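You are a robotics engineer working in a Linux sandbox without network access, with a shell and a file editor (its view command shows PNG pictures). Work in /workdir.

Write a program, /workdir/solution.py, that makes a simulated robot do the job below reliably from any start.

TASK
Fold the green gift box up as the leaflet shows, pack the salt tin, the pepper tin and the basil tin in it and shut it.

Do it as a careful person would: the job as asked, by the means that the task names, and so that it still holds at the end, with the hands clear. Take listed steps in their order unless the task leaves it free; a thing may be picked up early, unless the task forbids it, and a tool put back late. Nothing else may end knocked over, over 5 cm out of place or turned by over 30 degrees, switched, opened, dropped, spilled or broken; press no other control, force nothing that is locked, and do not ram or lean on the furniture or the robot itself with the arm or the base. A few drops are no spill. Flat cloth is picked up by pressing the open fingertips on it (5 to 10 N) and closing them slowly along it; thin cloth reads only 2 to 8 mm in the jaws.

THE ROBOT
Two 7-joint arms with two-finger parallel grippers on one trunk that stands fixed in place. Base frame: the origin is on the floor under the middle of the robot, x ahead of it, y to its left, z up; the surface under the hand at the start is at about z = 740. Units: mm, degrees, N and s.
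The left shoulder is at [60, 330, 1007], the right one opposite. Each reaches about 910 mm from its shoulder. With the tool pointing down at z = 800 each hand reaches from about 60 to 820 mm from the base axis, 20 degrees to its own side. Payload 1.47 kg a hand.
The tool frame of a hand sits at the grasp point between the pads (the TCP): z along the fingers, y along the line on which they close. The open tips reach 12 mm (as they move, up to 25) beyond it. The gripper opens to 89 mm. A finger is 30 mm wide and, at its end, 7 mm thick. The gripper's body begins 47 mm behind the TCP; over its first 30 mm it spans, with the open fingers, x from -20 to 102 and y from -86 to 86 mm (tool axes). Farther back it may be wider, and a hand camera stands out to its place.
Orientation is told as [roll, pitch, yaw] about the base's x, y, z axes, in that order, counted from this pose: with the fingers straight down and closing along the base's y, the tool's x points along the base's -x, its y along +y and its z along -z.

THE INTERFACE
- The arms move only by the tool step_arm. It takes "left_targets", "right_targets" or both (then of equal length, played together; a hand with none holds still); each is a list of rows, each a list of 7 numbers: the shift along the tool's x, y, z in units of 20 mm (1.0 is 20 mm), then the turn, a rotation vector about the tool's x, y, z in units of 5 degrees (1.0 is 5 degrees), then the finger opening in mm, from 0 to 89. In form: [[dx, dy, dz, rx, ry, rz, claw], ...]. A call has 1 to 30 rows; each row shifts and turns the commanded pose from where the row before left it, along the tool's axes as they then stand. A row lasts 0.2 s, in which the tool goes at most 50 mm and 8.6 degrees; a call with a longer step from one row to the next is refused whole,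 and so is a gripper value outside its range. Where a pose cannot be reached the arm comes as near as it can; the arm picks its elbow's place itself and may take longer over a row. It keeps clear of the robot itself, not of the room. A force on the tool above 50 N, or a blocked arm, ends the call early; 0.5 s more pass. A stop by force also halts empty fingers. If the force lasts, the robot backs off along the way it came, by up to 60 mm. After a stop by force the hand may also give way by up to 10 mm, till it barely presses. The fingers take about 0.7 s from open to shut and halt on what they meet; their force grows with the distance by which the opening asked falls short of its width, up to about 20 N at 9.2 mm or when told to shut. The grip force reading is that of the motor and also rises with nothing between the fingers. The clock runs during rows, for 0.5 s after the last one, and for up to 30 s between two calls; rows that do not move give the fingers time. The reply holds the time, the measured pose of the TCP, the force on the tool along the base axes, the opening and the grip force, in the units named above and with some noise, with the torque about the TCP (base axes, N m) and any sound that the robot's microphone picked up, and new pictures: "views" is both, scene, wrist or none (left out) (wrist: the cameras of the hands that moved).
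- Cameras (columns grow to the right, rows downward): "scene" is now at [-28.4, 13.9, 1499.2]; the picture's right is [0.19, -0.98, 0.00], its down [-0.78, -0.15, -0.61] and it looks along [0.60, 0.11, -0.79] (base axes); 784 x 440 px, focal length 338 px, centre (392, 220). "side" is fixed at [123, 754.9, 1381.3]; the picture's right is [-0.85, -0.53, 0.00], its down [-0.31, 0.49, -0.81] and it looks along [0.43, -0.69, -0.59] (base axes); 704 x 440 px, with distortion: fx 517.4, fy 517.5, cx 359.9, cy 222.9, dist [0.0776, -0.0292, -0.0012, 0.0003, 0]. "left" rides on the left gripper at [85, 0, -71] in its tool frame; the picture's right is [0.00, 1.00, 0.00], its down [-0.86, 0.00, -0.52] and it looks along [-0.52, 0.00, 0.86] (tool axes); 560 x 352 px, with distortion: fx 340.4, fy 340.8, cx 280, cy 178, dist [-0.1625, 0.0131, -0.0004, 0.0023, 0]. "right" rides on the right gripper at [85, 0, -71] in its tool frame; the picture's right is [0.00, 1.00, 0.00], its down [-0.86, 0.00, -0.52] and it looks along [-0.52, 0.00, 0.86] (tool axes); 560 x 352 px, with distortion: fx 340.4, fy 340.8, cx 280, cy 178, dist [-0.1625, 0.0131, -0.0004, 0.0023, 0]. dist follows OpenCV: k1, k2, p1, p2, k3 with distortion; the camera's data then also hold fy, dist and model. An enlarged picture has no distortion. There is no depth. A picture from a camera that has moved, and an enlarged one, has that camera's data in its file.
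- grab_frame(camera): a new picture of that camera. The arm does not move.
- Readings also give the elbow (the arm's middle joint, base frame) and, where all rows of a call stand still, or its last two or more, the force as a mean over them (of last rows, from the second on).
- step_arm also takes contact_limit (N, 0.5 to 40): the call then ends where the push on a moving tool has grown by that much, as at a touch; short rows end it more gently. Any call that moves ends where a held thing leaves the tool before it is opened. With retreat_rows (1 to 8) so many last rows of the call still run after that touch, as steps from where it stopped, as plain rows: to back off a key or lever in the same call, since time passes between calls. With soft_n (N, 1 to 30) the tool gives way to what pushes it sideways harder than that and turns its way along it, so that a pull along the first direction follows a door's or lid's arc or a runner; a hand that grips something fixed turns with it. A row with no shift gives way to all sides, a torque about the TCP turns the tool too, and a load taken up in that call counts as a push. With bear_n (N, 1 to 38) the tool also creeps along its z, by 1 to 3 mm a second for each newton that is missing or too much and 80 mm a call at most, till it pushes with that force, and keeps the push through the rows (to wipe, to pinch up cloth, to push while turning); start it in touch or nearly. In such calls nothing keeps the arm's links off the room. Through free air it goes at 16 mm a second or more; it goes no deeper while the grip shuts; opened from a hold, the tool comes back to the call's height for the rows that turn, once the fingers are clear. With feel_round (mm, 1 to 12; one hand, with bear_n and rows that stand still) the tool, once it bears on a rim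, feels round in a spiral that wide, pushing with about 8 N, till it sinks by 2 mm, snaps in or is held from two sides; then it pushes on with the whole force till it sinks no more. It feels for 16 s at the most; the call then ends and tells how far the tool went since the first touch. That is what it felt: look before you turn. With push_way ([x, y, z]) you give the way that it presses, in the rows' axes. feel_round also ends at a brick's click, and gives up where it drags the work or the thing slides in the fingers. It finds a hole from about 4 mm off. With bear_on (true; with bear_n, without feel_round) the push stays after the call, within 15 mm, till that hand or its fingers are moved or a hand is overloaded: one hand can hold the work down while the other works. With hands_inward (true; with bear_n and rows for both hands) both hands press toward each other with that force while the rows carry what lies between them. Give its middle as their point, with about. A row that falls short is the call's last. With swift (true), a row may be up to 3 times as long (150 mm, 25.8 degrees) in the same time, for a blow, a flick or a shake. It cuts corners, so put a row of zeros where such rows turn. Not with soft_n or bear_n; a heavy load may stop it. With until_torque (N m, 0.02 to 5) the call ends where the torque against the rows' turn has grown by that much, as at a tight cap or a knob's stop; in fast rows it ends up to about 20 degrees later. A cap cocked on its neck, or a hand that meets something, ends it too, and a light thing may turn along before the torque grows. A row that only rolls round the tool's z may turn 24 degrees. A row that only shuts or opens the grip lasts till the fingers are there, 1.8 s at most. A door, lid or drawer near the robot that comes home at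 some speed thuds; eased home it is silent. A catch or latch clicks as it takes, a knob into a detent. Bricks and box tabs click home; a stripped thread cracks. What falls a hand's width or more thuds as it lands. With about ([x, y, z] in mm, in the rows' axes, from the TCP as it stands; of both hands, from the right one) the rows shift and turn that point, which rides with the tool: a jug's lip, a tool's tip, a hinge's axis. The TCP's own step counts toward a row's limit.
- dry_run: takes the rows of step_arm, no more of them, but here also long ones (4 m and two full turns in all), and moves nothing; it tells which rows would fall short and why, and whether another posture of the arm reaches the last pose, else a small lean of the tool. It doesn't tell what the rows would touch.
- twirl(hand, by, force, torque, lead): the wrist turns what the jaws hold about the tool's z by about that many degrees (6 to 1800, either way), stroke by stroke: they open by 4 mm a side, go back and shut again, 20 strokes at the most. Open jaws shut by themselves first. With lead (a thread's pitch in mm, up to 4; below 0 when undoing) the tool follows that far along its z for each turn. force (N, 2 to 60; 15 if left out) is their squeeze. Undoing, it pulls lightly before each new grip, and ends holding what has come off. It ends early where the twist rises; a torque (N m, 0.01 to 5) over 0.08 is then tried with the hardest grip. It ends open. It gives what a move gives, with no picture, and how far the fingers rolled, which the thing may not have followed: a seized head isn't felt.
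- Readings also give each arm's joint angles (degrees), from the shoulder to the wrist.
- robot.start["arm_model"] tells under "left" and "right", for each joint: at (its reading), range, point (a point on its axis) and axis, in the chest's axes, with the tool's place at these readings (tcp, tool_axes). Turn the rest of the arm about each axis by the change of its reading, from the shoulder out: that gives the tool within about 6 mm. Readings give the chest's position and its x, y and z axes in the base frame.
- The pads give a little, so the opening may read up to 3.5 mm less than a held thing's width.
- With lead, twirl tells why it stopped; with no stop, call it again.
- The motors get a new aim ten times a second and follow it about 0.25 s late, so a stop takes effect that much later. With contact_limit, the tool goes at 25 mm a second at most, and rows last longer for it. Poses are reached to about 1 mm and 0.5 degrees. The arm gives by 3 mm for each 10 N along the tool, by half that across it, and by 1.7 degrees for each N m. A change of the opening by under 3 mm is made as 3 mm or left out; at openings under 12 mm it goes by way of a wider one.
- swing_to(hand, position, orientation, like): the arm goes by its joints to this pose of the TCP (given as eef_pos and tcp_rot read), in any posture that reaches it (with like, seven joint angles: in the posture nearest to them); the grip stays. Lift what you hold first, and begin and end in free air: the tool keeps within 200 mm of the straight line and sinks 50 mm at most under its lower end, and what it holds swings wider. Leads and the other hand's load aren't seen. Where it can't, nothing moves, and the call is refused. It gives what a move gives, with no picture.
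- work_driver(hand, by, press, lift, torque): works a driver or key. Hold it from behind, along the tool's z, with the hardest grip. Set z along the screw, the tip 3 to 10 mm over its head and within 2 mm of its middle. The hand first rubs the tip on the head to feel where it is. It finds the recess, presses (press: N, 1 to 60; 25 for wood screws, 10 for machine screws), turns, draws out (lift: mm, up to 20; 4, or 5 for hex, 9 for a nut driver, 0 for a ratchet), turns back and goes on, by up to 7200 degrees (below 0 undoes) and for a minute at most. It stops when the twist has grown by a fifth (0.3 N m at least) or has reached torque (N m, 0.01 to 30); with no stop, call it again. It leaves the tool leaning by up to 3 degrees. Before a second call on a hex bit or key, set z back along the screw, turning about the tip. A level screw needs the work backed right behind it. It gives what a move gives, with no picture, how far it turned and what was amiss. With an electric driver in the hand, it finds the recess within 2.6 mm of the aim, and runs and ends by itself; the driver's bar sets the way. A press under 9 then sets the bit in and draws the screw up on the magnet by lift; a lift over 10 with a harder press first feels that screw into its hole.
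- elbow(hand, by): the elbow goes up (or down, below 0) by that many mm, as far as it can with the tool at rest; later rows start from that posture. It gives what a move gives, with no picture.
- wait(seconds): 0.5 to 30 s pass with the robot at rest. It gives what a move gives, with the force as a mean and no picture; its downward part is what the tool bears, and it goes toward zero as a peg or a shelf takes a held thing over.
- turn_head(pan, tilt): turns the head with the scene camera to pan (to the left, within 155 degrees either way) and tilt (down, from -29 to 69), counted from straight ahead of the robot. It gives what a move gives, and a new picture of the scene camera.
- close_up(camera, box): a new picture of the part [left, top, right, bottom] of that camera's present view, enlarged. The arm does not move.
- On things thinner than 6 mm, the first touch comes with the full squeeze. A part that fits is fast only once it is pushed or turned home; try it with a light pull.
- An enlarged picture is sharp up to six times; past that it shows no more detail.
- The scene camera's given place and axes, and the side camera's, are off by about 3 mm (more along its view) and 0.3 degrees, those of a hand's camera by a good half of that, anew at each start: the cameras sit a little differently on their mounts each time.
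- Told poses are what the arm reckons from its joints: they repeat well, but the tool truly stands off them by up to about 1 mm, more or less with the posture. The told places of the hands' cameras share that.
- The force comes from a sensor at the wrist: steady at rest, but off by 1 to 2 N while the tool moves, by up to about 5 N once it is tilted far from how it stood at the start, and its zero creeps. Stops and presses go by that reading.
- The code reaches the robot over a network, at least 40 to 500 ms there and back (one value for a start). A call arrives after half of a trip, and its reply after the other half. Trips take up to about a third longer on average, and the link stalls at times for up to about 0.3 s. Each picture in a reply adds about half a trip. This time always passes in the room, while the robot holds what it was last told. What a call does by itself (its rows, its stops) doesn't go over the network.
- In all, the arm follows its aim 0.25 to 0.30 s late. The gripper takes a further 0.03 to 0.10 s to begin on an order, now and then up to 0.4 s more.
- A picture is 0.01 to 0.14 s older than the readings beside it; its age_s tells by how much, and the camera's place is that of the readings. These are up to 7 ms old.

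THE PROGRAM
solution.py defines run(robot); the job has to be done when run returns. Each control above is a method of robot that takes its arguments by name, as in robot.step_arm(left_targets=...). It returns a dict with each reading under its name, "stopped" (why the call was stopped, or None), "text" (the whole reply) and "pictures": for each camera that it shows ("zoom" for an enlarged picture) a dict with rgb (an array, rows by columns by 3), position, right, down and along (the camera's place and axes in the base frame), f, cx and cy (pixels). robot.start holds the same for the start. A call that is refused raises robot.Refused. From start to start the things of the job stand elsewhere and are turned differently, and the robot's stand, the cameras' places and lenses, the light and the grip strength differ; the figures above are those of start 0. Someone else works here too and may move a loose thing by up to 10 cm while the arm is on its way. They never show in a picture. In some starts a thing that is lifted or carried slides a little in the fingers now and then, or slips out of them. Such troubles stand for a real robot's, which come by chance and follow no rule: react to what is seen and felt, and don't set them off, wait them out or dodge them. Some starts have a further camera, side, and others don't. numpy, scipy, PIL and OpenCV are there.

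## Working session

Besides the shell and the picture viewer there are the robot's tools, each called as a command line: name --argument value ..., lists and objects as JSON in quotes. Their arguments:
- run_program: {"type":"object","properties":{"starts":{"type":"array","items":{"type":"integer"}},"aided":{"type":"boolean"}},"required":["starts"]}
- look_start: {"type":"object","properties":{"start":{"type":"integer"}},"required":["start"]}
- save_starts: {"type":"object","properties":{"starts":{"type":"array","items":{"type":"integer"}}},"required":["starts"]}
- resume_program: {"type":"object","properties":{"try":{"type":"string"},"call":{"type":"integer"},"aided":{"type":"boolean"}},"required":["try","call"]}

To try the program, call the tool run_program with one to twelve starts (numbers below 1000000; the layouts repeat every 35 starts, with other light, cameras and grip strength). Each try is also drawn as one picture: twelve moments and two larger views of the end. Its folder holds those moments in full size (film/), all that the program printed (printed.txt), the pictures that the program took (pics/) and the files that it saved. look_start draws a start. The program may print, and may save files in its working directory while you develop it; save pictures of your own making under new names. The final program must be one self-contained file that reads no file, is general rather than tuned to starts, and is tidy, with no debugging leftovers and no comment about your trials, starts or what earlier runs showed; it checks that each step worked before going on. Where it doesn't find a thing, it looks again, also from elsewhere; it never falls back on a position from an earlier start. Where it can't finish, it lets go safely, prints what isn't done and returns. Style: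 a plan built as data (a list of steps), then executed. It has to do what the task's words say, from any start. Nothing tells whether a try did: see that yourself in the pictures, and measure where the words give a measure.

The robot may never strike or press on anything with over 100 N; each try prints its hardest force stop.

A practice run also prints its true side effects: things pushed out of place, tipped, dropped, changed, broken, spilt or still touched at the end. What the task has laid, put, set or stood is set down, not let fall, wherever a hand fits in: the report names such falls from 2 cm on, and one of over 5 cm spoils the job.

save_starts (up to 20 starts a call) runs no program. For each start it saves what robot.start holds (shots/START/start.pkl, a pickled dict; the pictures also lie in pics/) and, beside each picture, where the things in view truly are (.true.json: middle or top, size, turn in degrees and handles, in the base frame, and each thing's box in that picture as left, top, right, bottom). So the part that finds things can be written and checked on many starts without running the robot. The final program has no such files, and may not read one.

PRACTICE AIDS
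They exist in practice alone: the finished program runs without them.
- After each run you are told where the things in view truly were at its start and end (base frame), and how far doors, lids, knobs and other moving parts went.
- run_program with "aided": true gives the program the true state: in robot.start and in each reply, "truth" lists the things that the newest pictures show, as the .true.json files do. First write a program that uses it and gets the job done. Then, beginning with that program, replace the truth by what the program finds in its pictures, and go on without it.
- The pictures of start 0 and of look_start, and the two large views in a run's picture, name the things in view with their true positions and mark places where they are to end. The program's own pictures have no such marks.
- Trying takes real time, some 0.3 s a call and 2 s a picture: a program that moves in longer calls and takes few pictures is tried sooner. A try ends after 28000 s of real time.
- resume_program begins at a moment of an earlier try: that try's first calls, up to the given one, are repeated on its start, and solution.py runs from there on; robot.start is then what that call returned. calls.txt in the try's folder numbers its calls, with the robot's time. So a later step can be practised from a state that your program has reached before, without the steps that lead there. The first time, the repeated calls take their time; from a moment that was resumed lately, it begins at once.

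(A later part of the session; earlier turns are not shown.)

```bash
cd /workdir; cat src/g_lid.py
```

```text
# ---------------------------------------------------------------- the lid's flaps

LID_HINGE = vec(0, 52.5, 64)


def lid_axes(angle):
    """Along the lid and its inward normal, at an angle that is 0 upright and 90 shut."""
    return vec(0, -sin(angle), cos(angle)), vec(0, -cos(angle), -sin(angle))


def tuck_grip(side, lid, tuck, out):
    """The grip on the tuck flap from its free edge, the fingertips out mm from its crease."""
    along, flap = lid_axes(lid)[0], lid_axes(lid + tuck)[0]
    return side.pose(LID_HINGE + X * 25 + along * 105 + flap * out, side.tool(-flap - X * tan(22), -X))


def fold_wing(job, hand):
    """Sweeps a wing inward with level fingers while the other hand holds the lid by its top."""
    arms, holder, lid = job.arms, OTHER[hand], job.angles["lid"]
    centre_box(job)
    side = job.side(hand)
    along, inward = lid_axes(lid)

    def pose_at(angle):
        flap, facing = X * cos(angle) + inward * sin(angle), inward * cos(angle) - X * sin(angle)
        tip = LID_HINGE + X * 77 + along * 60 + flap * 38 - facing * CARD / 2
        return side.pose(tip, side.tool(-X, along), facing=facing)

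    arms.take(holder, tuck_grip(job.side(holder), lid, 0, -6), 50, 82, 0)
    arms.approach(hand, pose_at(-22).moved(side.way(50, 0, 0)), 230)
    arms.bend(hand, pose_at, -22, job.top_angle(f"{hand} wing", 149, 90), 70)
    arms.shift(hand, side.way(70, 0, 0))
    arms.rest(hand)
    arms.release(holder, 40, 82)


def fold_tuck(job, hand):
    arms, holder = job.arms, OTHER[hand]
    centre_box(job)
    side, other, lid, start = job.side(hand), job.side(holder), job.angles["lid"], job.angles["tuck"]
    top = min(job.top_angle("tuck", 118, 62), 130)

    def pose_at(angle):
        return tuck_grip(side, np.interp(angle, (max(start, 30), top), (lid, 93 - top)), angle, 20)

    arms.hold_down(holder, other.pose((85.5, -10, 65.6), other.lean(20, 35), facing=-Z), 18, 160)
    arms.take(hand, pose_at(start), 50, 55, 250)
    arms.bend(hand, pose_at, start, top, 65, dwell=3)
    arms.release(hand, 40, 55)
    job.angles["tuck"] = 60
    arms.rest(hand)
    arms.shift(holder, Z * 25, step=6)


# ---------------------------------------------------------------- packing

PITCH = 12
TIN_SLOTS = (-50, 50, 0)


def gather_tins(arms, hand, side):
    """Draws the outer tins toward the middle one by their tops, out of the way of the wings."""
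    def over(height, gap):
        return side.pose((0, 5, height), side.lean(0, 0, -PITCH), gap)

    arms.move(hand, over(35, 44), over(35, 78), over(35, 78))
    if arms.touch_down(hand, over(22, 78), 3):
        arms.press(hand, 6, 78)
        offset = arms.aim[hand].point - over(0, 78).point
        arms.move(hand, *[over(0, gap).moved(offset) for gap in span(78, 54, 3.5)], bear_n=6)
    arms.shift(hand, Z * 25, step=12)


def pack_tin(job, tin):
    """Sets a tin down near the box's middle, where the hand has room, and pushes it to its slot."""
    arms = job.arms
    centre_box(job)
    job.find_tins([name for name in TINS if name not in job.packed])
    hand = nearer_hand(job.tins[tin])
    grip = tin_grip(hand, job.tins[tin], PITCH)
    if not arms.reaches(hand, grip.backed(100), grip):
        park_tin(job, tin, job.place.points([(u, v, 0) for u in span(-190, 190, 25) for v in span(-250, 300, 25)]))
    pick_tin(job, hand, tin, PITCH)
    side, slot = job.side(hand), SIGN[hand] * TIN_SLOTS[len(job.packed)]
    way = np.sign(slot)

    def inside(u, height, gap=0, v=2):
        return side.pose((u, v, height), side.lean(0, 0, -PITCH), 40).opened(gap)

    def entry(u, gap):
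        """The way in from the hand's own side, past the wing, over the wall and down."""
        return inside(210, 89, gap, -23), inside(u, 89, gap, -23), inside(u, 54, gap, -1)

    arms.approach(hand, entry(25 * way, 28)[0], 60)
    arms.check_hold(hand, ONE_TIN)
    arms.move(hand, *entry(25 * way, 28)[1:], step=25)
    set_down(arms, hand, inside(25 * way, 9), 44)
    if slot:
        arms.move(hand, inside(25 * way, 45, 44), inside(-12 * way, 45), inside(-12 * way, 45))
        arms.move(hand, inside(-12 * way, 12), contact_limit=4)
        arms.move(hand, inside(slot - 30 * way, 12), inside(15 * way, 12), step=8)
    else:
        gather_tins(arms, hand, side)
    arms.move(hand, *entry(15 * way, arms.aim[hand].gap)[::-1], step=25)


def tin_packed(job, tin):
    job.look()
    x, y, _ = job.place
    spot = spot_tin(job.box_view(job.place), tin, (x - 55, x + 55, y - 85, y + 85), CARD)
    if spot:
        job.packed.append(tin)
    return bool(spot)


# ---------------------------------------------------------------- shutting

def lid_fingers(side, lid, radius, lean=0, gap=89):
    """One finger on the lid's back, radius from its crease, and the other toward the robot."""
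    along, inward = lid_axes(lid)
    tip = LID_HINGE - X * 20 + along * radius + inward * 0.5 - vec(0, cos(lean), sin(lean)) * gap / 2
    return side.pose(tip, side.lean(90, 0, -lean), gap)


def lid_pinch(side, lid, tuck):
    """The fingers squeezing the lid and its tuck flap toward each other like a V."""
    (along, inward), (flap, under) = lid_axes(lid), lid_axes(lid + tuck)
    across = along * (105 - 72) + flap * 40 - (under + inward) * 0.5
    return lid_fingers(side, lid, 72, np.degrees(np.arctan2(-across[2], -across[1])), norm(across))


def shut_lid(job, hand):
    """Tips the lid forward, bends the tuck flap in behind the front wall, and presses the lid home.

    The other hand's fingertip keeps the box from sliding, first in front of it, then behind it.
    """
    arms, helper = job.arms, OTHER[hand]
    centre_box(job)
    side, other = job.side(hand), job.side(helper)
    front_stop = other.pose((58, -55.3, 54), other.lean(65, 62, -45), facing=Y)
    back_stop = other.pose((50, 55.3, 35), other.lean(115, 55, 35), facing=-Y)

    def off(stop, u, v):
        return stop.moved(other.way(u, v, u / 9))

    def tipping(lid):
        return lid_fingers(side, lid, np.interp(lid, (-30, 0, 50), (104, 94, 72)), np.interp(lid, (30, 55), (0, -12)))

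    start = min(job.angles["lid"] - 14, 40)
    arms.approach(helper, off(front_stop, 60, -25), 150)
    arms.move(helper, off(front_stop, 0, -25), front_stop, step=12)
    arms.approach(hand, tipping(start), 250)
    arms.move(hand, *map(tipping, span(start, 55, 5)), step=12)
    arms.move(helper, off(front_stop, 0, -25), off(front_stop, 90, -35), off(back_stop, 90, 20), off(back_stop, 0, 20))
    arms.move(helper, back_stop, step=8)
    arms.move(hand, *[lid_fingers(side, 55, 72, -12, gap) for gap in span(89, 66, 3.2)])
    arms.move(hand, *[lid_pinch(side, 55, tuck) for tuck in (*span(61, 116, 7), 116)], step=12)
    arms.move(hand, *[lid_pinch(side, lid, 116) for lid in (58, 61, 61, 64, 67, 67)], step=12)
    arms.move(hand, *[lid_fingers(side, 67, 72, 36 * (1 - t), 42 + 28 * t) for t in np.linspace(0, 1, 10)])
    arms.move(hand, *[lid_fingers(side, lid, 76, gap=70) for lid in span(68, 91, 2)], step=12)
    arms.wait(3)
    arms.move(hand, *[lid_fingers(side, lid, 76, gap=70) for lid in (88, 84, 78, 70, 60)], step=12)
    job.angles.update({"lid": 90, "tuck": 90})
    arms.move(helper, off(back_stop, 0, 20), off(back_stop, 90, 20))
```

```bash
cd /workdir; ls dev runs | head -150; cat dev/build.py; cat dev/hook.py 2>/dev/null | head -220; cat dev/x1.py
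```

```text
dev:
build.py
e1.py
e10.py
e11.py
e12.py
e13.py
e14.py
e15.py
e16.py
e17.py
e18.py
e19.py
e2.py
e20.py
e21.py
e22.py
e23.py
e24.py
e25.py
e26.py
e27.py
e28.py
e29.py
e3.py
e4.py
e5.py
e6.py
e7.py
e8.py
e9.py
geo.py
hook.py
inbox.py
jumps.py
k2.py
kin.py
lat.sh
layouts.pkl
lib0.py
lib1.py
mont.py
off.py
ov.py
pr.sh
r1.py
reach.py
relook.py
s_back.py
s_ears.py
s_edge.py
s_front.py
s_lid.py
s_shift.py
s_side.py
s_tin.py
st.sh
sub.py
t1.py
t2.py
t3.py
t4.py
t5.py
t6.py
tr.sh
util.py
v1.py
v2.py
v3.py
v4.py
v5.py
walk.py
x.sh
x1.py

runs:
002_start0
003_start9
004_start9
005_start9
006_start9
007_start9
008_start2
009_start2
010_start2
011_start2
012_start2
013_start2
014_start2
015_start2
016_start2
017_start2
018_start2
019_start2
020_start2
021_start2
022_start2
023_start2
024_start2
025_start2
026_start2
027_start14
027_start18
027_start6
028_start2
029_start2
030_start2
031_start2
032_start2
033_start2
034_start2
035_start2
036_start2
037_start2
038_start2
039_start2
040_start2
041_start2
042_start2
043_start2
044_start2
045_start2
046_start2
047_start2
048_start2
049_start2
050_start2
051_start2
052_start2
053_start2
054_start2
055_start2
056_start2
057_start2
058_start2
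059_start2
060_start2
061_start2
062_start2
063_start2
064_start2
065_start10
065_start5
066_start5
067_start5
068_start5
069_start10
069_start14
070_start10
071_start10
"""build.py            final program
build.py dev [LAST]                dev hook, from the start
build.py dev LAST RUN FIRST        dev hook, resumed at step FIRST of RUN (prints the call to resume from)"""
import sys, glob, pickle
s = "".join(open(f).read() for f in sorted(glob.glob("/workdir/src/*.py")))
a = sys.argv[1:]
if a:
    if len(a) > 1: s += f"\nLAST = {a[1]}\n"
    if len(a) > 2:
        d = glob.glob(f"/workdir/runs/{a[2]}*")[0]
        call, st = pickle.load(open(d + "/states.pkl", "rb"))[int(a[3])]
        s += f"FIRST, OFFSET, STATE = {a[3]}, {call}, {st!r}\n"; print("resume", d.split("/")[-1], call)
    s += open("/workdir/dev/hook.py").read()
open("/workdir/solution.py", "w").write(s); compile(s, "solution.py", "exec")


# ================================================================ DEV HOOK (never in the final program)
import pickle, time, traceback
FIRST, LAST = globals().get("FIRST", 0), globals().get("LAST", 99)
TRUE_NAMES = {"front": "front wall", "back": "back wall", "lid": "lid", "tuck": "tuck flap"}
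for _s in HANDS:
    TRUE_NAMES.update({f"{_s} front ear": f"{_s} front ear", f"{_s} back ear": f"{_s} back ear", f"{_s} outer": f"{_s} outer wall",
                       f"{_s} top": f"{_s} wall top", f"{_s} inner": f"{_s} inner wall", f"{_s} wing": f"{_s} lid wing"})
SHORT = {n: "".join(w[0] for w in n.split()) if " " in n else n[:2] for n in TRUE_NAMES}
SHORT["lid"] = "LID"
LOG = open("trace.txt", "w")
TRUTH, FRESH, COUNT = {}, set(), [0]
def log(*a): print(*a, file=LOG, flush=True)
def note(rep):
    if rep.get("truth"):
        FRESH.clear()
    for t in rep.get("truth") or []:
        n = t["name"].replace("green gift box ", "").replace("green gift box", "box"); TRUTH[n] = t; FRESH.add(n)
def true_place():
    t = TRUTH.get("box"); return t and Place(*t["centre"][:2], wrap(t["yaw"] + 90))
def true_angles(): return {n: TRUTH[k]["now"] for n, k in TRUE_NAMES.items() if k in TRUTH and "now" in TRUTH[k]}
def r1(v): return np.round(np.array(v, float), 1).tolist()
_call = Arms.call
def call(self, control, **k):
    COUNT[0] += 1
    if COUNT[0] > globals().get("MAX_CALLS", 1100) or (self.reading.get("time_s") or 0) > 2000: raise SystemExit("dev limit")
    try: rep = _call(self, control, **k)
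    except Trouble as e:
        log(f"  [{COUNT[0]}] {control} REFUSED {e}"); raise
    note(rep)
    st = [f.name for f in traceback.extract_stack()[:-1] if f.name not in ("call", "play", "move", "run", "carry_out", "worked", "<module>", "shift", "_run_code", "_run_module_as_main")][-2:]
    hs = [h for h in HANDS if f"{h}_targets" in k or k.get("hand") == h]
    ex = [l[max(0, l.find("(row")):][:110] for l in rep["text"].split("\n") if "short" in l or "heard" in l]
    if control in ("step_arm", "swing_to", "wait", "elbow"):
        ta = true_angles()
        log(f"  [{COUNT[0]}] t={rep.get('time_s')} {'/'.join(st)} " + " ".join(
            f"{h[0].upper()} p={np.round(rep[h+'_eef_pos']).astype(int).tolist()} F={np.round(rep[h+'_wrist_force']).astype(int).tolist()} g={rep[h+'_finger_gap']}" + (f" q={np.round(rep[h+'_joint angles']).astype(int).tolist()}" if hs else "") for h in (hs or HANDS)),
            (rep["stopped"] or "")[:60], *ex, "|", " ".join(f"{SHORT[n]}={a:.{int(n[-3:] in ('top', 'ner', 'ter'))}f}" for n, a in ta.items() if abs(a) > 1.5 and TRUE_NAMES[n] in FRESH),
            ("@%d,%d,%d" % true_place() + ("^%d/%d" % (TRUTH["box"]["centre"][2] - 741, TRUTH["box"]["tilt"]) if TRUTH["box"]["tilt"] or TRUTH["box"]["centre"][2] > 741 else "")) if "box" in FRESH else "")
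    else: log(f"  [{COUNT[0]}] {control}", *ex)
    return rep
Arms.call = call
_look = Job.look
LOOKS = []
def look(self, moved=()):
    t0 = time.process_time(); before = (self.place and tuple(self.place), dict(self.angles), set(self.loose))
    try: _look(self, moved)
    finally:
        tp, ta = true_place(), true_angles()
        LOOKS.append(dict(call=COUNT[0], before=before, moved=list(moved), place=tuple(self.place), angles=dict(self.angles), tp=tp and tuple(tp), ta=ta,
                          err=self.head_error, fresh=set(FRESH)))
        pickle.dump(LOOKS, open("looks.pkl", "wb"))
        log(f"LOOK [{COUNT[0]}] {r1(self.place)} err={tp and r1([self.place.x-tp.x, self.place.y-tp.y, wrap(self.place.yaw-tp.yaw)])}",
            " ".join(f"{SHORT[n]}={self.angles[n]:.0f}/{ta.get(n, np.nan):.0f}{'' if TRUE_NAMES[n] in FRESH else '?'}" for n in TRUE_NAMES if n in self.loose), f"{time.process_time()-t0:.1f}s",
            *([r1(tp.local(TRUTH[t + " tin"]["centre"])[:2]) + [round(wrap(TRUTH[t + " tin"]["yaw"] - tp.yaw, 180))] + ([TRUTH[t + " tin"]["tilt"], TRUTH[t + " tin"]["centre"][2] - 740] if TRUTH[t + " tin"]["tilt"] or TRUTH[t + " tin"]["centre"][2] > 753 else []) for t in TINS] if "tuck" in self.loose else []))
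Job.look = look
_fit_tin = fit_tin
def fit_tin(view, tin, near):
    p = _fit_tin(view, tin, near); t = TRUTH.get(tin + " tin")
    log(f"TIN {tin} {p and r1(p)} err={p and t and r1([p.x-t['centre'][0], p.y-t['centre'][1], wrap(p.yaw-t['yaw'],180)])}")
    return p
def run(robot):
    note(robot.start); job = Job(robot)
    if FIRST:
        state = pickle.loads(STATE); job.__dict__.update(state)
        job.table, job.place = Table(*job.table), Place(*job.place); job.tins = {k: v and Place(*v) for k, v in job.tins.items()}
        job.head = View(job.arms.call("grab_frame", camera="scene")["pictures"]["scene"])
        COUNT[0] += OFFSET
    states = {}
    for number, step in enumerate(PLAN):
        if not FIRST <= number <= LAST + 1: continue
        st = {k: v for k, v in job.__dict__.items() if k not in ("arms", "head")}
        st.update(table=job.table and tuple(job.table), place=job.place and tuple(job.place), tins={k: v and tuple(v) for k, v in job.tins.items()})
        states[number] = (COUNT[0], pickle.dumps(st)); pickle.dump(states, open("states.pkl", "wb"))
        if number > LAST: break
        log(f"STEP {number} {step.name} (call {COUNT[0]}) table={job.table and r1(job.table)}")
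        if not carry_out(job, step):
            print("Not done:", number, step.name); log("FAILED"); return
    tp = true_place(); log("TINS", [r1(tp.local(TRUTH[t + " tin"]["centre"])) for t in TINS], {SHORT[k]: round(v) for k, v in true_angles().items()})
    log("END", COUNT[0]); print("ok", COUNT[0])

_move = Arms.move
def move(self, hand, *poses, **o):
    if hand == LEFT and 5 < len(poses) < 13 and self.aim[hand].gap < 89.5 and "loose" not in o and COUNT[0] > OFFSET + 8:
        for i in range(0, len(poses), 2): r = _move(self, hand, *poses[i:i + 2], **o)
        return r
    return _move(self, hand, *poses, **o)
Arms.move = move
TRIES = 1
```

```bash
cd /workdir; cat dev/tr.sh dev/st.sh dev/x.sh dev/sub.py dev/mont.py dev/geo.py; sed -n 1,80p dev/k2.py
```

```text
#!/bin/bash
# tr.sh RUN [pattern] [width] [lines]: summary of a run's trace
for d in /workdir/runs/$1*; do echo "== $(basename $d)"; grep -E "${2:-^[A-Z]|REFUSED|short|heard}" $d/trace.txt | cut -c1-${3:-190} | head -${4:-60}; done
#!/bin/bash
# st.sh RUN STEP [from,to lines] [width] [keepq]
d=$(ls -d /workdir/runs/$1 | head -1); echo "== $(basename $d)"
awk -v s=$2 '/^STEP /{f=($2==s)} f' $d/trace.txt | { if [ -z "$5" ]; then sed -E 's/ q=\[[^]]*\]//g'; else cat; fi; } | sed -E 's/ t=[0-9.]*//; s/stopped in row ([0-9]+) \([a-z]* hand\): /STOP\1 /; s/, /,/g' | sed -n "${3:-1,40}p" | cut -c1-${4:-170}
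#!/bin/bash
d=$(ls -d /workdir/runs/* | tail -1); basename $d; sed -E 's/ q=\[[^]]*\]//g; s/ t=[0-9.]*//; s/ (lfe|lbe|rfe|rbe|lw|rt|ri|ro)=[-0-9.]*//g; s/stopped in row.*tool;/HELD/' $d/trace.txt | tail -n +3 | cut -c1-170 | head -${1:-40}
def sub(p,a,b,n=1):
    p='/workdir/src/'+p if '/' not in p else p
    s=open(p).read(); assert a in s,(p,a); open(p,'w').write(s.replace(a,b) if n==0 else s.replace(a,b,n))
def between(p,a,b,new):
    p='/workdir/src/'+p; s=open(p).read(); i=s.index(a); j=s.index(b,i) if b else len(s); open(p,'w').write(s[:i]+new+s[j:])
import sys
from PIL import Image, ImageDraw
out=sys.argv[1]; cols=int(sys.argv[2]); fs=sys.argv[3:]
ims=[Image.open(f).convert('RGB') for f in fs]
w=max(i.width for i in ims); h=max(i.height for i in ims)
sc=min(1,1900/(w*cols)); w=int(w*sc); h=int(h*sc)
W=Image.new('RGB',(w*cols,h*((len(ims)+cols-1)//cols)))
for i,im in enumerate(ims):
    im=im.resize((int(im.width*sc),int(im.height*sc)),Image.LANCZOS); ImageDraw.Draw(im).text((4,2),fs[i].split('/')[-1],fill=(255,255,0))
    W.paste(im,((i%cols)*w,(i//cols)*h))
W.save(out)
import cv2
def mir(p): return [(-u,v) for u,v in p[::-1]]
def sym(p): return p+mir(p)
# name: (parent, hinge point, hinge axis, outline)
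PAN={'base':(None,None,None,sym([(88,-54),(88,54)])),
 'fw':('base',(0,-54),(-1,0),sym([(85,-116.5),(85,-54)])),
 'bw':('base',(0,54),(1,0),sym([(85,54),(85,117)])),
 'l':('bw',(0,117),(1,0),sym([(77,117),(77,222)])),
 'tf':('l',(0,222),(1,0),sym([(72,222),(72,258),(66,272),(52,278)]))}
for k,s in(('r',1),('l',-1)):
    M=lambda p:[(s*u,v) for u,v in p]
    PAN[k+'fe']=('fw',(85*s,0),(0,-s),M([(85,-56.5),(134.5,-56.5),(134.5,-98.5),(109,-112.5),(85,-114)]))
    PAN[k+'be']=('bw',(85*s,0),(0,-s),M([(85,56.5),(134.5,56.5),(134.5,98.5),(109,112.5),(85,114)]))
    PAN[k+'ow']=('base',(88.3*s,0),(0,-s),M([(88.3,-55),(151.3,-55),(151.3,55),(88.3,55)]))
    PAN[k+'wt']=(k+'ow',(151.3*s,0),(0,-s),M([(151.3,-55),(158.2,-55),(158.2,55),(151.3,55)]))
    PAN[k+'iw']=(k+'wt',(158.2*s,0),(0,-s),M([(158.2,-51),(219.5,-48),(219.5,48),(158.2,51)]))
    PAN[k+'lw']=('l',(77*s,0),(0,-s),M([(77,120),(88,122),(100,129),(112,140),(130,164),(130,196),(77,215)]))
def fill(poly,d=3):
    P=np.array(poly,np.float32); lo,hi=P.min(0),P.max(0)
    G=[(u,v) for u in np.arange(lo[0],hi[0],d) for v in np.arange(lo[1],hi[1],d) if cv2.pointPolygonTest(P,(float(u),float(v)),False)>=0]
    for a,b in zip(P,np.roll(P,1,0)): G+=list(np.linspace(a,b,int(np.linalg.norm(b-a)/d)+2))
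    return np.c_[np.array(G),np.full(len(G),1.3)]
PTS={k:fill(v[3]) for k,v in PAN.items()}
def place(A):
    T={}
    for k,(par,hp,ax,_) in PAN.items():
        if par is None: T[k]=(np.eye(3),np.zeros(3)); continue
        Q=rot([*ax,0],A.get(k,0)); p=V(*hp,1.3); R,t=T[par]; T[k]=(R@Q,R@(p-Q@p)+t)
    return T
def parts(g):
    e=24.6-ext(g); w=g/2; B={}
    for s in(1,-1):
        y=lambda a,b:tuple(sorted((s*a,s*b)))
        B['tip%d'%s]=((-16,16),y(w,w+6.5),(e,e+40)); B['kn%d'%s]=((-16,16),y(w+2,w+17),(e+40,e+55)); B['link%d'%s]=((-12,12),y(w*.5+5,50+.4*g),(55,78))
    B.update(body=((-22,22),(-52,52),(72,105)),body2=((-37,37),(-52,52),(105,175)),cam=((68,102),(-17,17),(78,112)),brk=((22,85),(-8,8),(100,125)),bump=((-55,-20),(-25,25),(105,145)),wrist=((-45,45),(-45,45),(175,300)))
    return B
def clear(pose,cB,A,skip=()):
    p,R,g=pose; c,B=cB; T=place(A); out=[]
    for k,(Q,t) in T.items():
        L=((PTS[k]@Q.T+t)@B.T+c-p)@R; L[:,2]=24.6-L[:,2]
        for n,bx in parts(g).items():
            if (k,n[:3]) in skip or k in skip: continue
            bx=np.array(bx); d=np.maximum(bx[:,0]-L,L-bx[:,1]); d=np.linalg.norm(np.maximum(d,0),axis=1)+np.minimum(d.max(1),0)
            out.append((round(float(d.min())-1.3),k,n))
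    for n,bx in parts(g).items():
        C=np.array([(x,y,24.6-s) for x in bx[0] for y in bx[1] for s in bx[2]]); out.append((round((C@R.T+p)[:,2].min()-740),'table',n))
    return sorted(out)
import glob, pickle, numpy as np
from scipy.spatial.transform import Rotation as Rot
exec("".join(open(f).read() for f in sorted(glob.glob("/workdir/src/*.py"))))
exec(open('/workdir/dev/kin.py').read())
S=pickle.load(open('/workdir/shots/2/start.pkl','rb'))
K={h:Kin(S['arm_model'][h],S['chest position']) for h in('left','right')}
def follow(h,q,poses,show=True):
    for p in poses:
        q,e=K[h].ik(p.point,p.axes,q); P=K[h].fk(q)[2]
        if show: print(np.round(q).astype(int).tolist(),'elbow',np.round(P[3]).astype(int).tolist(),'wrist',np.round(P[4]).astype(int).tolist(),round(e,1))
    return q
def swivel(h,q,pose,dirn,n=60,step=3):
    out=[]; k=K[h]; prev=None
    for i in range(n):
        t,Q,P,A=k.fk(q); J=np.c_[np.cross(A,t-P)/200,A].T
        nv=np.linalg.svd(J)[2][-1]
        if prev is None:
            dz=k.fk(q+nv)[2][3][2]-P[3][2]; nv=nv*np.sign(dz)*dirn
        elif nv@prev<0: nv=-nv
        prev=nv; q2,e=k.ik(pose.point,pose.axes,q+nv*step)
        if e>.5: break
        q=q2; out.append(q)
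    return out
def show(h,q):
    P=K[h].fk(q)[2]; print(np.round(q).astype(int).tolist(),'elbow',np.round(P[3]).astype(int).tolist(),'wrist',np.round(P[4]).astype(int).tolist())
```

```bash
cd /workdir; ls runs | tail -40; dev/st.sh '077_start45' 19 1,60 200; dev/st.sh '077_start47' 19 1,30 200
```

```text
059_start2
060_start2
061_start2
062_start2
063_start2
064_start2
065_start10
065_start5
066_start5
067_start5
068_start5
069_start10
069_start14
070_start10
071_start10
072_start10
073_start10
074_start0
075_start13
075_start15
075_start17
075_start3
075_start36
075_start39
075_start42
075_start51
076_start42
077_start37
077_start40
077_start41
077_start43
077_start44
077_start45
077_start46
077_start47
077_start49
077_start52
077_start53
077_start54
078_start47
== 077_start45
STEP 19 shut the lid (call 453) table=[386.8,340.2,-449.8]
  [454] shut_lid/approach R p=[380,-152,891] F=[0,1,0] g=0.0  | fr=90 ba=91 LID=-16 tu=61 lt=90.8 rfe=90 rbe=90 ro=89.6 rt=89.7 ri=89.7 rw=89 @486,-23,0
  [455] shut_lid/approach R p=[380,-151,815] F=[0,0,0] g=0.0  | fr=90 ba=91 LID=-16 tu=61 lfe=90 rfe=90 rbe=90 ro=89.6 rt=89.7 ri=89.7 rw=89 @486,-23,0
  [456] shut_lid R p=[406,-92,809] F=[0,0,1] g=0.0  | fr=90 ba=91 LID=-16 lfe=90 lt=90.8 rfe=90 rbe=90 ro=89.6 rt=89.7 ri=89.7 rw=89 @486,-23,0
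  [457] shut_lid/approach L p=[537,-44,988] F=[0,0,-1] g=88.5  | fr=90 ba=91 LID=-16 tu=61 lw=90 rfe=90 rbe=90 ro=89.6 rt=89.7 ri=89.7 rw=89 @486,-23,0
  [458] shut_lid/approach L p=[536,-44,907] F=[0,0,0] g=88.5  | fr=90 ba=91 LID=-16 tu=61 lw=90 rfe=90 rbe=90 ro=89.6 rt=89.7 ri=89.7 rw=89 @486,-23,0
  [459] shut_lid L p=[434,-44,866] F=[1,0,2] g=89.1  | fr=90 LID=57 tu=61 lt=90.8 lw=90 rfe=90 rbe=90 ro=89.6 rt=89.7 ri=89.7 rw=89 @484,-23,0
  [460] shut_lid R p=[582,-82,793] F=[0,0,1] g=0.0  | fr=90 ba=91 LID=57 tu=61 lw=90 rfe=90 rbe=90 ro=89.6 rt=89.7 ri=89.7 rw=89 @484,-23,0
  [461] shut_lid R p=[562,-83,792] F=[0,0,1] g=0.0  | fr=90 ba=91 LID=57 tu=61 lw=90 rfe=90 rbe=90 ro=89.6 rt=89.7 ri=89.7 rw=89 @484,-23,0
  [462] shut_lid L p=[446,-43,870] F=[0,0,1] g=66.3  | fr=90 ba=91 LID=55 tu=61 lw=90 rfe=90 rbe=90 ro=89.6 rt=89.7 ri=89.7 rw=89 @480,-23,-1
  [463] shut_lid L p=[443,-43,855] F=[-1,1,1] g=39.3 STOP11 the held thing left the tool; | fr=91 ba=91 LID=60 tu=100 lw=90 rfe=90 rbe=90 ro=89.6 rt=89.7 ri=89.7 rw=89 @489,-23,-1
  [464] shut_lid L p=[445,-44,856] F=[-4,1,2] g=39.6  | fr=91 ba=91 LID=60 tu=100 lw=90 rfe=90 rbe=90 ro=89.6 rt=89.7 ri=89.7 rw=89 @490,-24,-1
  [465] shut_lid L p=[435,-45,839] F=[-7,1,7] g=40.5  | fr=91 ba=91 LID=69 tu=94 lw=90 rfe=90 rbe=90 ro=89.6 rt=89.7 ri=89.7 rw=89 @492,-25,-1
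  [466] shut_lid L p=[435,-43,851] F=[1,0,1] g=69.9  | fr=91 ba=91 LID=68 tu=65 lw=90 rfe=90 rbe=90 ro=89.6 rt=89.6 ri=89.7 rw=89 @486,-24,-3
  [467] shut_lid L p=[428,-44,826] F=[3,2,9] g=71.7  | fr=91 ba=91 LID=86 tu=51 lw=90 rfe=90 rbe=90 ro=89.6 rt=89.6 ri=89.7 rw=89 @482,-25,-4
  [468] shut_lid/wait L p=[428,-44,826] F=[3,2,9] g=71.7 R p=[563,-84,793] F=[0,0,1] g=0.0  | fr=91 ba=91 LID=86 tu=51 lw=90 rfe=90 rbe=90 ro=89.6 rt=89.6 ri=89.7 rw=89 @482,-25,-4
  [469] shut_lid L p=[435,-43,861] F=[0,0,0] g=69.6  | fr=91 ba=91 LID=60 tu=51 lw=90 rfe=90 rbe=90 ro=89.6 rt=89.6 ri=89.7 rw=89 @482,-25,-4
  [470] shut_lid R p=[583,-174,804] F=[0,0,1] g=0.0  | fr=91 LID=60 tu=51 lt=90.8 lw=90 rfe=90 rbe=90 ro=89.6 rt=89.6 ri=89.7 rw=89 @482,-25,-4
  [471] rest/lift L p=[434,-44,1020] F=[0,0,-1] g=69.6  | fr=91 ba=91 LID=52 tu=51 lw=90 rfe=90 rbe=90 ro=89.6 rt=89.6 ri=89.7 rw=89 @481,-25,-4
  [472] rest L p=[440,339,1021] F=[0,0,0] g=69.6  | fr=91 ba=91 LID=52 tu=51 lbe=90 rfe=90 rbe=90 ro=89.6 rt=89.6 ri=89.7 rw=89 @481,-25,-4
  [473] rest L p=[440,340,1020] F=[0,0,0] g=69.6  | fr=91 ba=91 LID=52 tu=51 lbe=90 rfe=90 rbe=90 ro=89.6 rt=89.6 ri=89.7 rw=89 @481,-25,-4
  [474] rest/lift R p=[583,-173,1020] F=[0,0,1] g=0.0  | fr=91 ba=91 LID=52 tu=51 lw=90 rfe=90 rbe=90 ro=89.6 rt=89.6 ri=89.7 rw=89 @481,-25,-4
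  [475] rest R p=[441,-340,1021] F=[0,0,0] g=0.0  | LID=52 tu=51 lfe=90 lt=90.8 lw=90 rfe=90 rbe=90 ro=89.6 rt=89.6 ri=89.7 rw=89 @481,-25,-4
  [476] rest R p=[440,-341,1019] F=[0,-1,1] g=0.0  | LID=52 tu=51 lfe=90 lt=90.8 lw=90 rfe=90 rbe=90 ro=89.6 rt=89.6 ri=89.7 rw=89 @481,-25,-4
  [477] close_up
LOOK [477] [479.2,-25.6,-3.9] err=[-1.8,-0.6,0.1] LID=49/52 tu=90/51 lw=89/90 rw=89/89 1.5s [-43.0,-1.0,1] [41.5,8.9,3] [-1.2,2.9,2]
  [478] shut_lid/approach R p=[382,-186,917] F=[0,0,0] g=0.0  (row 8: the arm would meet the robot's body; short by 23.0 mm and 6.0 degrees) | fr=91 ba=91 LID=52 tu=51 lw=90 rfe=90 rbe=90 ro=89.6 rt=8
  [479] shut_lid/approach R p=[382,-186,917] F=[0,0,1] g=0.0  (row 1: the arm would meet the robot's body; short by 25.0 mm and 7.0 degrees) | fr=91 ba=91 LID=52 tu=51 lw=90 rfe=90 rbe=90 ro=89.6 rt=8
  [480] shut_lid/approach R p=[382,-186,917] F=[0,0,0] g=0.0  (row 1: the arm would meet the robot's body; short by 25.0 mm and 7.0 degrees) | fr=91 ba=91 LID=52 tu=51 lw=90 rfe=90 rbe=90 ro=89.6 rt=8
  [481] shut_lid/approach R p=[382,-186,917] F=[0,0,0] g=0.0  (row 1: the arm would meet the robot's body; short by 25.0 mm and 7.0 degrees) | fr=91 ba=91 LID=52 tu=51 lw=90 rfe=90 rbe=90 ro=89.6 rt=8
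  [482] shut_lid/approach R p=[382,-186,917] F=[0,0,1] g=0.0  (row 1: the arm would meet the robot's body; short by 25.0 mm and 7.0 degrees) | fr=91 ba=91 LID=52 tu=51 lw=90 rfe=90 rbe=90 ro=89.6 rt=8
  [483] shut_lid/approach R p=[382,-186,917] F=[0,0,0] g=0.0  (row 1: the arm would meet the robot's body; short by 25.0 mm and 7.0 degrees) | fr=91 ba=91 LID=52 tu=51 lw=90 rfe=90 rbe=90 ro=89.6 rt=8
  [484] shut_lid/approach R p=[382,-186,917] F=[0,0,0] g=0.0  (row 1: the arm would meet the robot's body; short by 37.0 mm and 5.0 degrees) | fr=91 ba=91 LID=52 tu=51 lw=90 rfe=90 rbe=90 ro=89.6 rt=8
  [485] shut_lid/approach R p=[382,-186,917] F=[0,0,0] g=0.0  (row 1: the arm would meet the robot's body; short by 37.0 mm and 5.0 degrees) | fr=91 ba=91 LID=52 tu=51 lw=90 rfe=90 rbe=90 ro=89.6 rt=8
  [486] shut_lid/approach R p=[382,-186,917] F=[0,0,0] g=0.0  (row 1: the arm would meet the robot's body; short by 37.0 mm and 5.0 degrees) | fr=91 ba=91 LID=52 tu=51 lw=90 rfe=90 rbe=90 ro=89.6 rt=8
  [487] shut_lid/approach R p=[382,-186,917] F=[0,0,0] g=0.0  (row 1: the arm would meet the robot's body; short by 37.0 mm and 5.0 degrees) | fr=91 ba=91 LID=52 tu=51 lw=90 rfe=90 rbe=90 ro=89.6 rt=8
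  [488] shut_lid/approach R p=[382,-186,917] F=[0,0,0] g=0.0  (row 1: the arm would meet the robot's body; short by 37.0 mm and 5.0 degrees) | fr=91 ba=91 LID=52 tu=51 lw=90 rfe=90 rbe=90 ro=89.6 rt=8
  [489] shut_lid/approach R p=[382,-186,917] F=[0,0,0] g=0.0  (row 1: the arm would meet the robot's body; short by 37.0 mm and 5.0 degrees) | fr=91 ba=91 LID=52 tu=51 lw=90 rfe=90 rbe=90 ro=89.6 rt=8
  [490] let_go R p=[382,-186,917] F=[0,0,0] g=0.0  (row 1: the arm would meet the robot's body; short by 14.0 mm and 0.0 degrees) | fr=91 ba=91 LID=52 tu=51 lw=90 rfe=90 rbe=90 ro=89.6 rt=89.6 ri=89.7
  [491] let_go R p=[382,-186,917] F=[0,0,0] g=0.0  (row 1: the arm would meet the robot's body; short by 14.0 mm and 0.0 degrees) | fr=91 ba=91 LID=52 tu=51 lw=90 rfe=90 rbe=90 ro=89.6 rt=89.6 ri=89.7
  [492] let_go R p=[382,-186,917] F=[0,0,0] g=0.0  (row 1: the arm would meet the robot's body; short by 14.0 mm and 0.0 degrees) | fr=91 ba=91 LID=52 tu=51 lw=90 rfe=90 rbe=90 ro=89.6 rt=89.6 ri=89.7
  [493] let_go R p=[382,-186,917] F=[0,0,0] g=0.0  (row 1: the arm would meet the robot's body; short by 14.0 mm and 0.0 degrees) | fr=91 ba=91 LID=52 tu=51 lw=90 rfe=90 rbe=90 ro=89.6 rt=89.6 ri=89.7
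  [494] let_go R p=[382,-186,917] F=[0,0,0] g=0.0  (row 1: the arm would meet the robot's body; short by 14.0 mm and 0.0 degrees) | fr=91 ba=91 LID=52 tu=51 lw=90 rfe=90 rbe=90 ro=89.6 rt=89.6 ri=89.7
  [495] let_go R p=[382,-186,917] F=[0,0,0] g=0.0  (row 1: the arm would meet the robot's body; short by 14.0 mm and 0.0 degrees) | fr=91 ba=91 LID=52 tu=51 lw=90 rfe=90 rbe=90 ro=89.6 rt=89.6 ri=89.7
  [496] rest/lift R p=[381,-186,1021] F=[0,0,0] g=0.0  | fr=91 ba=91 LID=52 tu=51 lw=90 rfe=90 rbe=90 ro=89.6 rt=89.6 ri=89.7 rw=89 @481,-25,-4
  [497] rest R p=[440,-340,1020] F=[0,0,0] g=0.0  | LID=52 tu=51 lfe=90 lt=90.8 lw=90 rfe=90 rbe=90 ro=89.6 rt=89.6 ri=89.7 rw=89 @481,-25,-4
  [498] rest R p=[441,-340,1020] F=[0,0,1] g=0.0  | LID=52 tu=51 lfe=90 lt=90.8 lw=90 rfe=90 rbe=90 ro=89.6 rt=89.6 ri=89.7 rw=89 @481,-25,-4
  [499] close_up
LOOK [499] [479.6,-25.6,-3.9] err=[-1.4,-0.6,0.1] LID=49/52 tu=90/51 lw=89/90 rw=89/89 1.0s [-43.0,-1.0,1] [41.5,8.9,3] [-1.2,2.9,2]
  [500] shut_lid/approach R p=[382,-186,916] F=[0,0,0] g=0.0  (row 8: the arm would meet the robot's body; short by 21.0 mm and 6.0 degrees) | fr=91 ba=91 LID=52 tu=51 lw=90 rfe=90 rbe=90 ro=89.6 rt=8
  [501] shut_lid/approach R p=[382,-186,916] F=[0,0,0] g=0.0  (row 1: the arm would meet the robot's body; short by 25.0 mm and 7.0 degrees) | fr=91 ba=91 LID=52 tu=51 lw=90 rfe=90 rbe=90 ro=89.6 rt=8
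  [502] shut_lid/approach R p=[382,-186,916] F=[0,0,0] g=0.0  (row 1: the arm would meet the robot's body; short by 25.0 mm and 7.0 degrees) | fr=91 ba=91 LID=52 tu=51 lw=90 rfe=90 rbe=90 ro=89.6 rt=8
  [503] shut_lid/approach R p=[382,-186,916] F=[0,0,0] g=0.0  (row 1: the arm would meet the robot's body; short by 25.0 mm and 7.0 degrees) | fr=91 ba=91 LID=52 tu=51 lw=90 rfe=90 rbe=90 ro=89.6 rt=8
  [504] shut_lid/approach R p=[382,-186,916] F=[0,0,0] g=0.0  (row 1: the arm would meet the robot's body; short by 25.0 mm and 7.0 degrees) | fr=91 ba=91 LID=52 tu=51 lw=90 rfe=90 rbe=90 ro=89.6 rt=8
  [505] shut_lid/approach R p=[382,-186,916] F=[0,0,0] g=0.0  (row 1: the arm would meet the robot's body; short by 25.0 mm and 7.0 degrees) | fr=91 ba=91 LID=52 tu=51 lw=90 rfe=90 rbe=90 ro=89.6 rt=8
  [506] shut_lid/approach R p=[382,-186,916] F=[0,0,0] g=0.0  (row 1: the arm would meet the robot's body; short by 36.0 mm and 5.0 degrees) | fr=91 ba=91 LID=52 tu=51 lw=90 rfe=90 rbe=90 ro=89.6 rt=8
  [507] shut_lid/approach R p=[382,-186,916] F=[0,0,0] g=0.0  (row 1: the arm would meet the robot's body; short by 36.0 mm and 5.0 degrees) | fr=91 ba=91 LID=52 tu=51 lw=90 rfe=90 rbe=90 ro=89.6 rt=8
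  [508] shut_lid/approach R p=[382,-186,916] F=[0,0,0] g=0.0  (row 1: the arm would meet the robot's body; short by 36.0 mm and 5.0 degrees) | fr=91 ba=91 LID=52 tu=51 lw=90 rfe=90 rbe=90 ro=89.6 rt=8
  [509] shut_lid/approach R p=[382,-186,916] F=[0,0,0] g=0.0  (row 1: the arm would meet the robot's body; short by 36.0 mm and 5.0 degrees) | fr=91 ba=91 LID=52 tu=51 lw=90 rfe=90 rbe=90 ro=89.6 rt=8
  [510] shut_lid/approach R p=[382,-186,916] F=[0,0,0] g=0.0  (row 1: the arm would meet the robot's body; short by 36.0 mm and 5.0 degrees) | fr=91 ba=91 LID=52 tu=51 lw=90 rfe=90 rbe=90 ro=89.6 rt=8
== 077_start47
STEP 19 shut the lid (call 470) table=[338.0,337.7,-448.3]
  [471] shut_lid/approach R p=[380,-157,890] F=[0,1,0] g=0.0  | fr=90 ba=91 LID=-19 tu=65 lt=93.5 rfe=90 rbe=90 ro=89.6 rt=90.9 ri=88.5 rw=90 @488,-30,-1
  [472] shut_lid/approach R p=[381,-157,815] F=[0,1,-1] g=0.0  | fr=90 ba=91 LID=-19 lfe=90 lt=93.5 rfe=90 rbe=90 ro=89.6 rt=90.9 ri=88.5 rw=90 @488,-30,-1
  [473] shut_lid R p=[408,-98,809] F=[0,1,-1] g=0.0  | fr=90 ba=91 LID=-19 lfe=90 lt=93.5 rfe=90 rbe=90 ro=89.6 rt=90.9 ri=88.5 rw=90 @488,-30,-1
  [474] shut_lid/approach L p=[544,-51,992] F=[0,1,0] g=88.9  | fr=90 ba=91 LID=-19 tu=65 lw=91 rfe=90 rbe=90 ro=89.6 rt=90.9 ri=88.5 rw=90 @488,-30,-1
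  [475] shut_lid/approach L p=[544,-52,910] F=[0,1,-1] g=88.9  | fr=90 ba=91 LID=-19 tu=65 lw=91 rfe=90 rbe=90 ro=89.6 rt=90.9 ri=88.5 rw=90 @488,-30,-1
  [476] shut_lid L p=[438,-51,870] F=[0,2,2] g=89.3  | fr=90 LID=53 tu=65 lt=93.5 lw=91 rfe=90 rbe=90 ro=89.6 rt=90.9 ri=88.5 rw=90 @487,-30,-1
  [477] shut_lid R p=[584,-93,792] F=[0,0,-1] g=0.0  | fr=90 ba=91 LID=53 tu=65 lw=91 rfe=90 rbe=90 ro=89.6 rt=90.9 ri=88.5 rw=90 @487,-30,-1
  [478] shut_lid R p=[564,-92,792] F=[0,0,-1] g=0.0  | fr=90 ba=91 LID=53 tu=65 lw=91 rfe=90 rbe=90 ro=89.6 rt=90.9 ri=88.5 rw=90 @487,-30,-1
  [479] shut_lid L p=[452,-51,875] F=[0,1,1] g=65.7  | fr=90 ba=91 LID=51 tu=65 lw=91 rfe=90 rbe=90 ro=89.6 rt=90.9 ri=88.5 rw=90 @484,-30,-1
  [480] shut_lid L p=[450,-52,859] F=[-2,0,2] g=39.5  | fr=90 ba=91 LID=54 tu=112 lt=93.4 lw=90 rbe=90 ro=89.6 rt=90.3 ri=89.1 rw=90 @488,-54,-1
  [481] shut_lid L p=[441,-51,839] F=[-2,1,1] g=39.1  | fr=90 ba=91 LID=66 tu=109 lt=93.3 lw=90 rbe=90 ro=89.6 rt=90.3 ri=89.1 rw=90 @489,-54,-1
  [482] shut_lid L p=[438,-51,854] F=[0,2,2] g=70.7  | fr=89 ba=91 LID=64 tu=105 lt=93.3 lw=90 rbe=90 ro=89.6 rt=90.3 ri=89.1 rw=90 @486,-53,0
  [483] shut_lid L p=[430,-52,828] F=[2,0,6] g=73.0  | fr=89 ba=91 LID=78 tu=100 lfe=90 lt=93.3 lw=90 rfe=90 rbe=90 rt=90.3 rw=90 @467,-54,-1
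  [484] shut_lid/wait L p=[430,-52,827] F=[2,0,5] g=73.0 R p=[564,-92,792] F=[0,1,-1] g=0.0  | fr=89 ba=91 LID=78 tu=100 lfe=90 lt=93.3 lw=90 rfe=90 rbe=90 rt=90.3 rw=90 @467,-54,-1
  [485] shut_lid L p=[437,-51,864] F=[0,1,-1] g=70.3  | fr=89 ba=91 LID=77 tu=100 lt=93.3 lw=90 rbe=90 ro=89.6 rt=90.3 ri=89.1 rw=90 @467,-54,-1
  [486] shut_lid R p=[582,-182,803] F=[0,0,-1] g=0.0  | fr=89 ba=91 LID=77 tu=100 lfe=90 lt=93.3 li=86.0 lw=90 rbe=90 rt=90.3 rw=90 @467,-54,-1
  [487] rest/lift L p=[438,-50,1023] F=[-1,1,-1] g=70.3  | fr=89 ba=91 LID=77 tu=100 lbe=90 rfe=90 rbe=90 ro=89.6 rt=90.3 ri=89.1 rw=90 @467,-54,-1
  [488] rest L p=[440,340,1022] F=[0,0,0] g=70.3  | fr=89 ba=91 LID=77 tu=100 lbe=90 rfe=90 rbe=90 ro=89.6 rt=90.3 ri=89.1 rw=90 @467,-54,-1
  [489] rest L p=[441,340,1020] F=[0,1,0] g=70.3  | fr=89 ba=91 LID=77 tu=100 lbe=90 rfe=90 rbe=90 ro=89.6 rt=90.3 ri=89.1 rw=90 @467,-54,-1
  [490] rest/lift R p=[583,-182,1020] F=[0,0,-1] g=0.0  | fr=89 ba=91 LID=77 tu=100 lt=93.3 rfe=90 rbe=90 ro=89.6 rt=90.3 ri=89.1 rw=90 @467,-54,-1
  [491] rest R p=[440,-339,1021] F=[0,0,-1] g=0.0  | fr=89 ba=91 LID=77 tu=100 lt=93.3 rfe=90 rbe=90 ro=89.6 rt=90.3 ri=89.1 rw=90 @467,-54,-1
  [492] rest R p=[440,-340,1020] F=[0,0,-1] g=0.0  | fr=89 ba=91 LID=77 tu=100 lt=93.3 rfe=90 rbe=90 ro=89.6 rt=90.3 ri=89.1 rw=90 @467,-54,-1
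  [493] close_up
LOOK [493] [465.8,-54.6,-0.8] err=[-1.2,-0.6,0.2] LID=81/77 tu=93/100 lw=91/90? rw=87/90 1.5s [-22.8,-10.4,1] [59.2,-9.0,0] [19.2,-11.7,0]
  [494] take/approach R p=[411,-92,880] F=[0,1,0] g=39.9  | fr=89 LID=77 tu=100 lt=93.3 lw=90 rfe=90 rbe=90 ro=89.6 rt=90.3 ri=89.1 rw=90 @467,-54,-1
  [495] take/approach R p=[411,-92,854] F=[0,0,0] g=39.9  | fr=89 ba=91 LID=77 tu=100 lw=90 rfe=90 rbe=90 ro=89.6 rt=90.3 ri=89.1 rw=90 @467,-54,-1
  [496] take/slide_on R p=[411,-92,847] F=[0,0,0] g=39.9 STOP1 the force on the tool changed | fr=89 ba=91 LID=77 tu=100 lw=90 rfe=90 rbe=90 ro=89.6 rt=90.3 ri=89.1 rw=90 @466,-54,-1
  [497] let_go R p=[412,-92,932] F=[0,0,-1] g=39.9  | fr=89 LID=77 tu=100 lt=93.3 lw=90 rfe=90 rbe=90 ro=89.6 rt=90.3 ri=89.1 rw=90 @466,-54,-1
  [498] rest/lift R p=[412,-92,1020] F=[0,1,-1] g=39.9  | fr=89 LID=77 tu=100 lt=93.3 lw=90 rfe=90 rbe=90 ro=89.6 rt=90.3 ri=89.1 rw=90 @466,-54,-1
```

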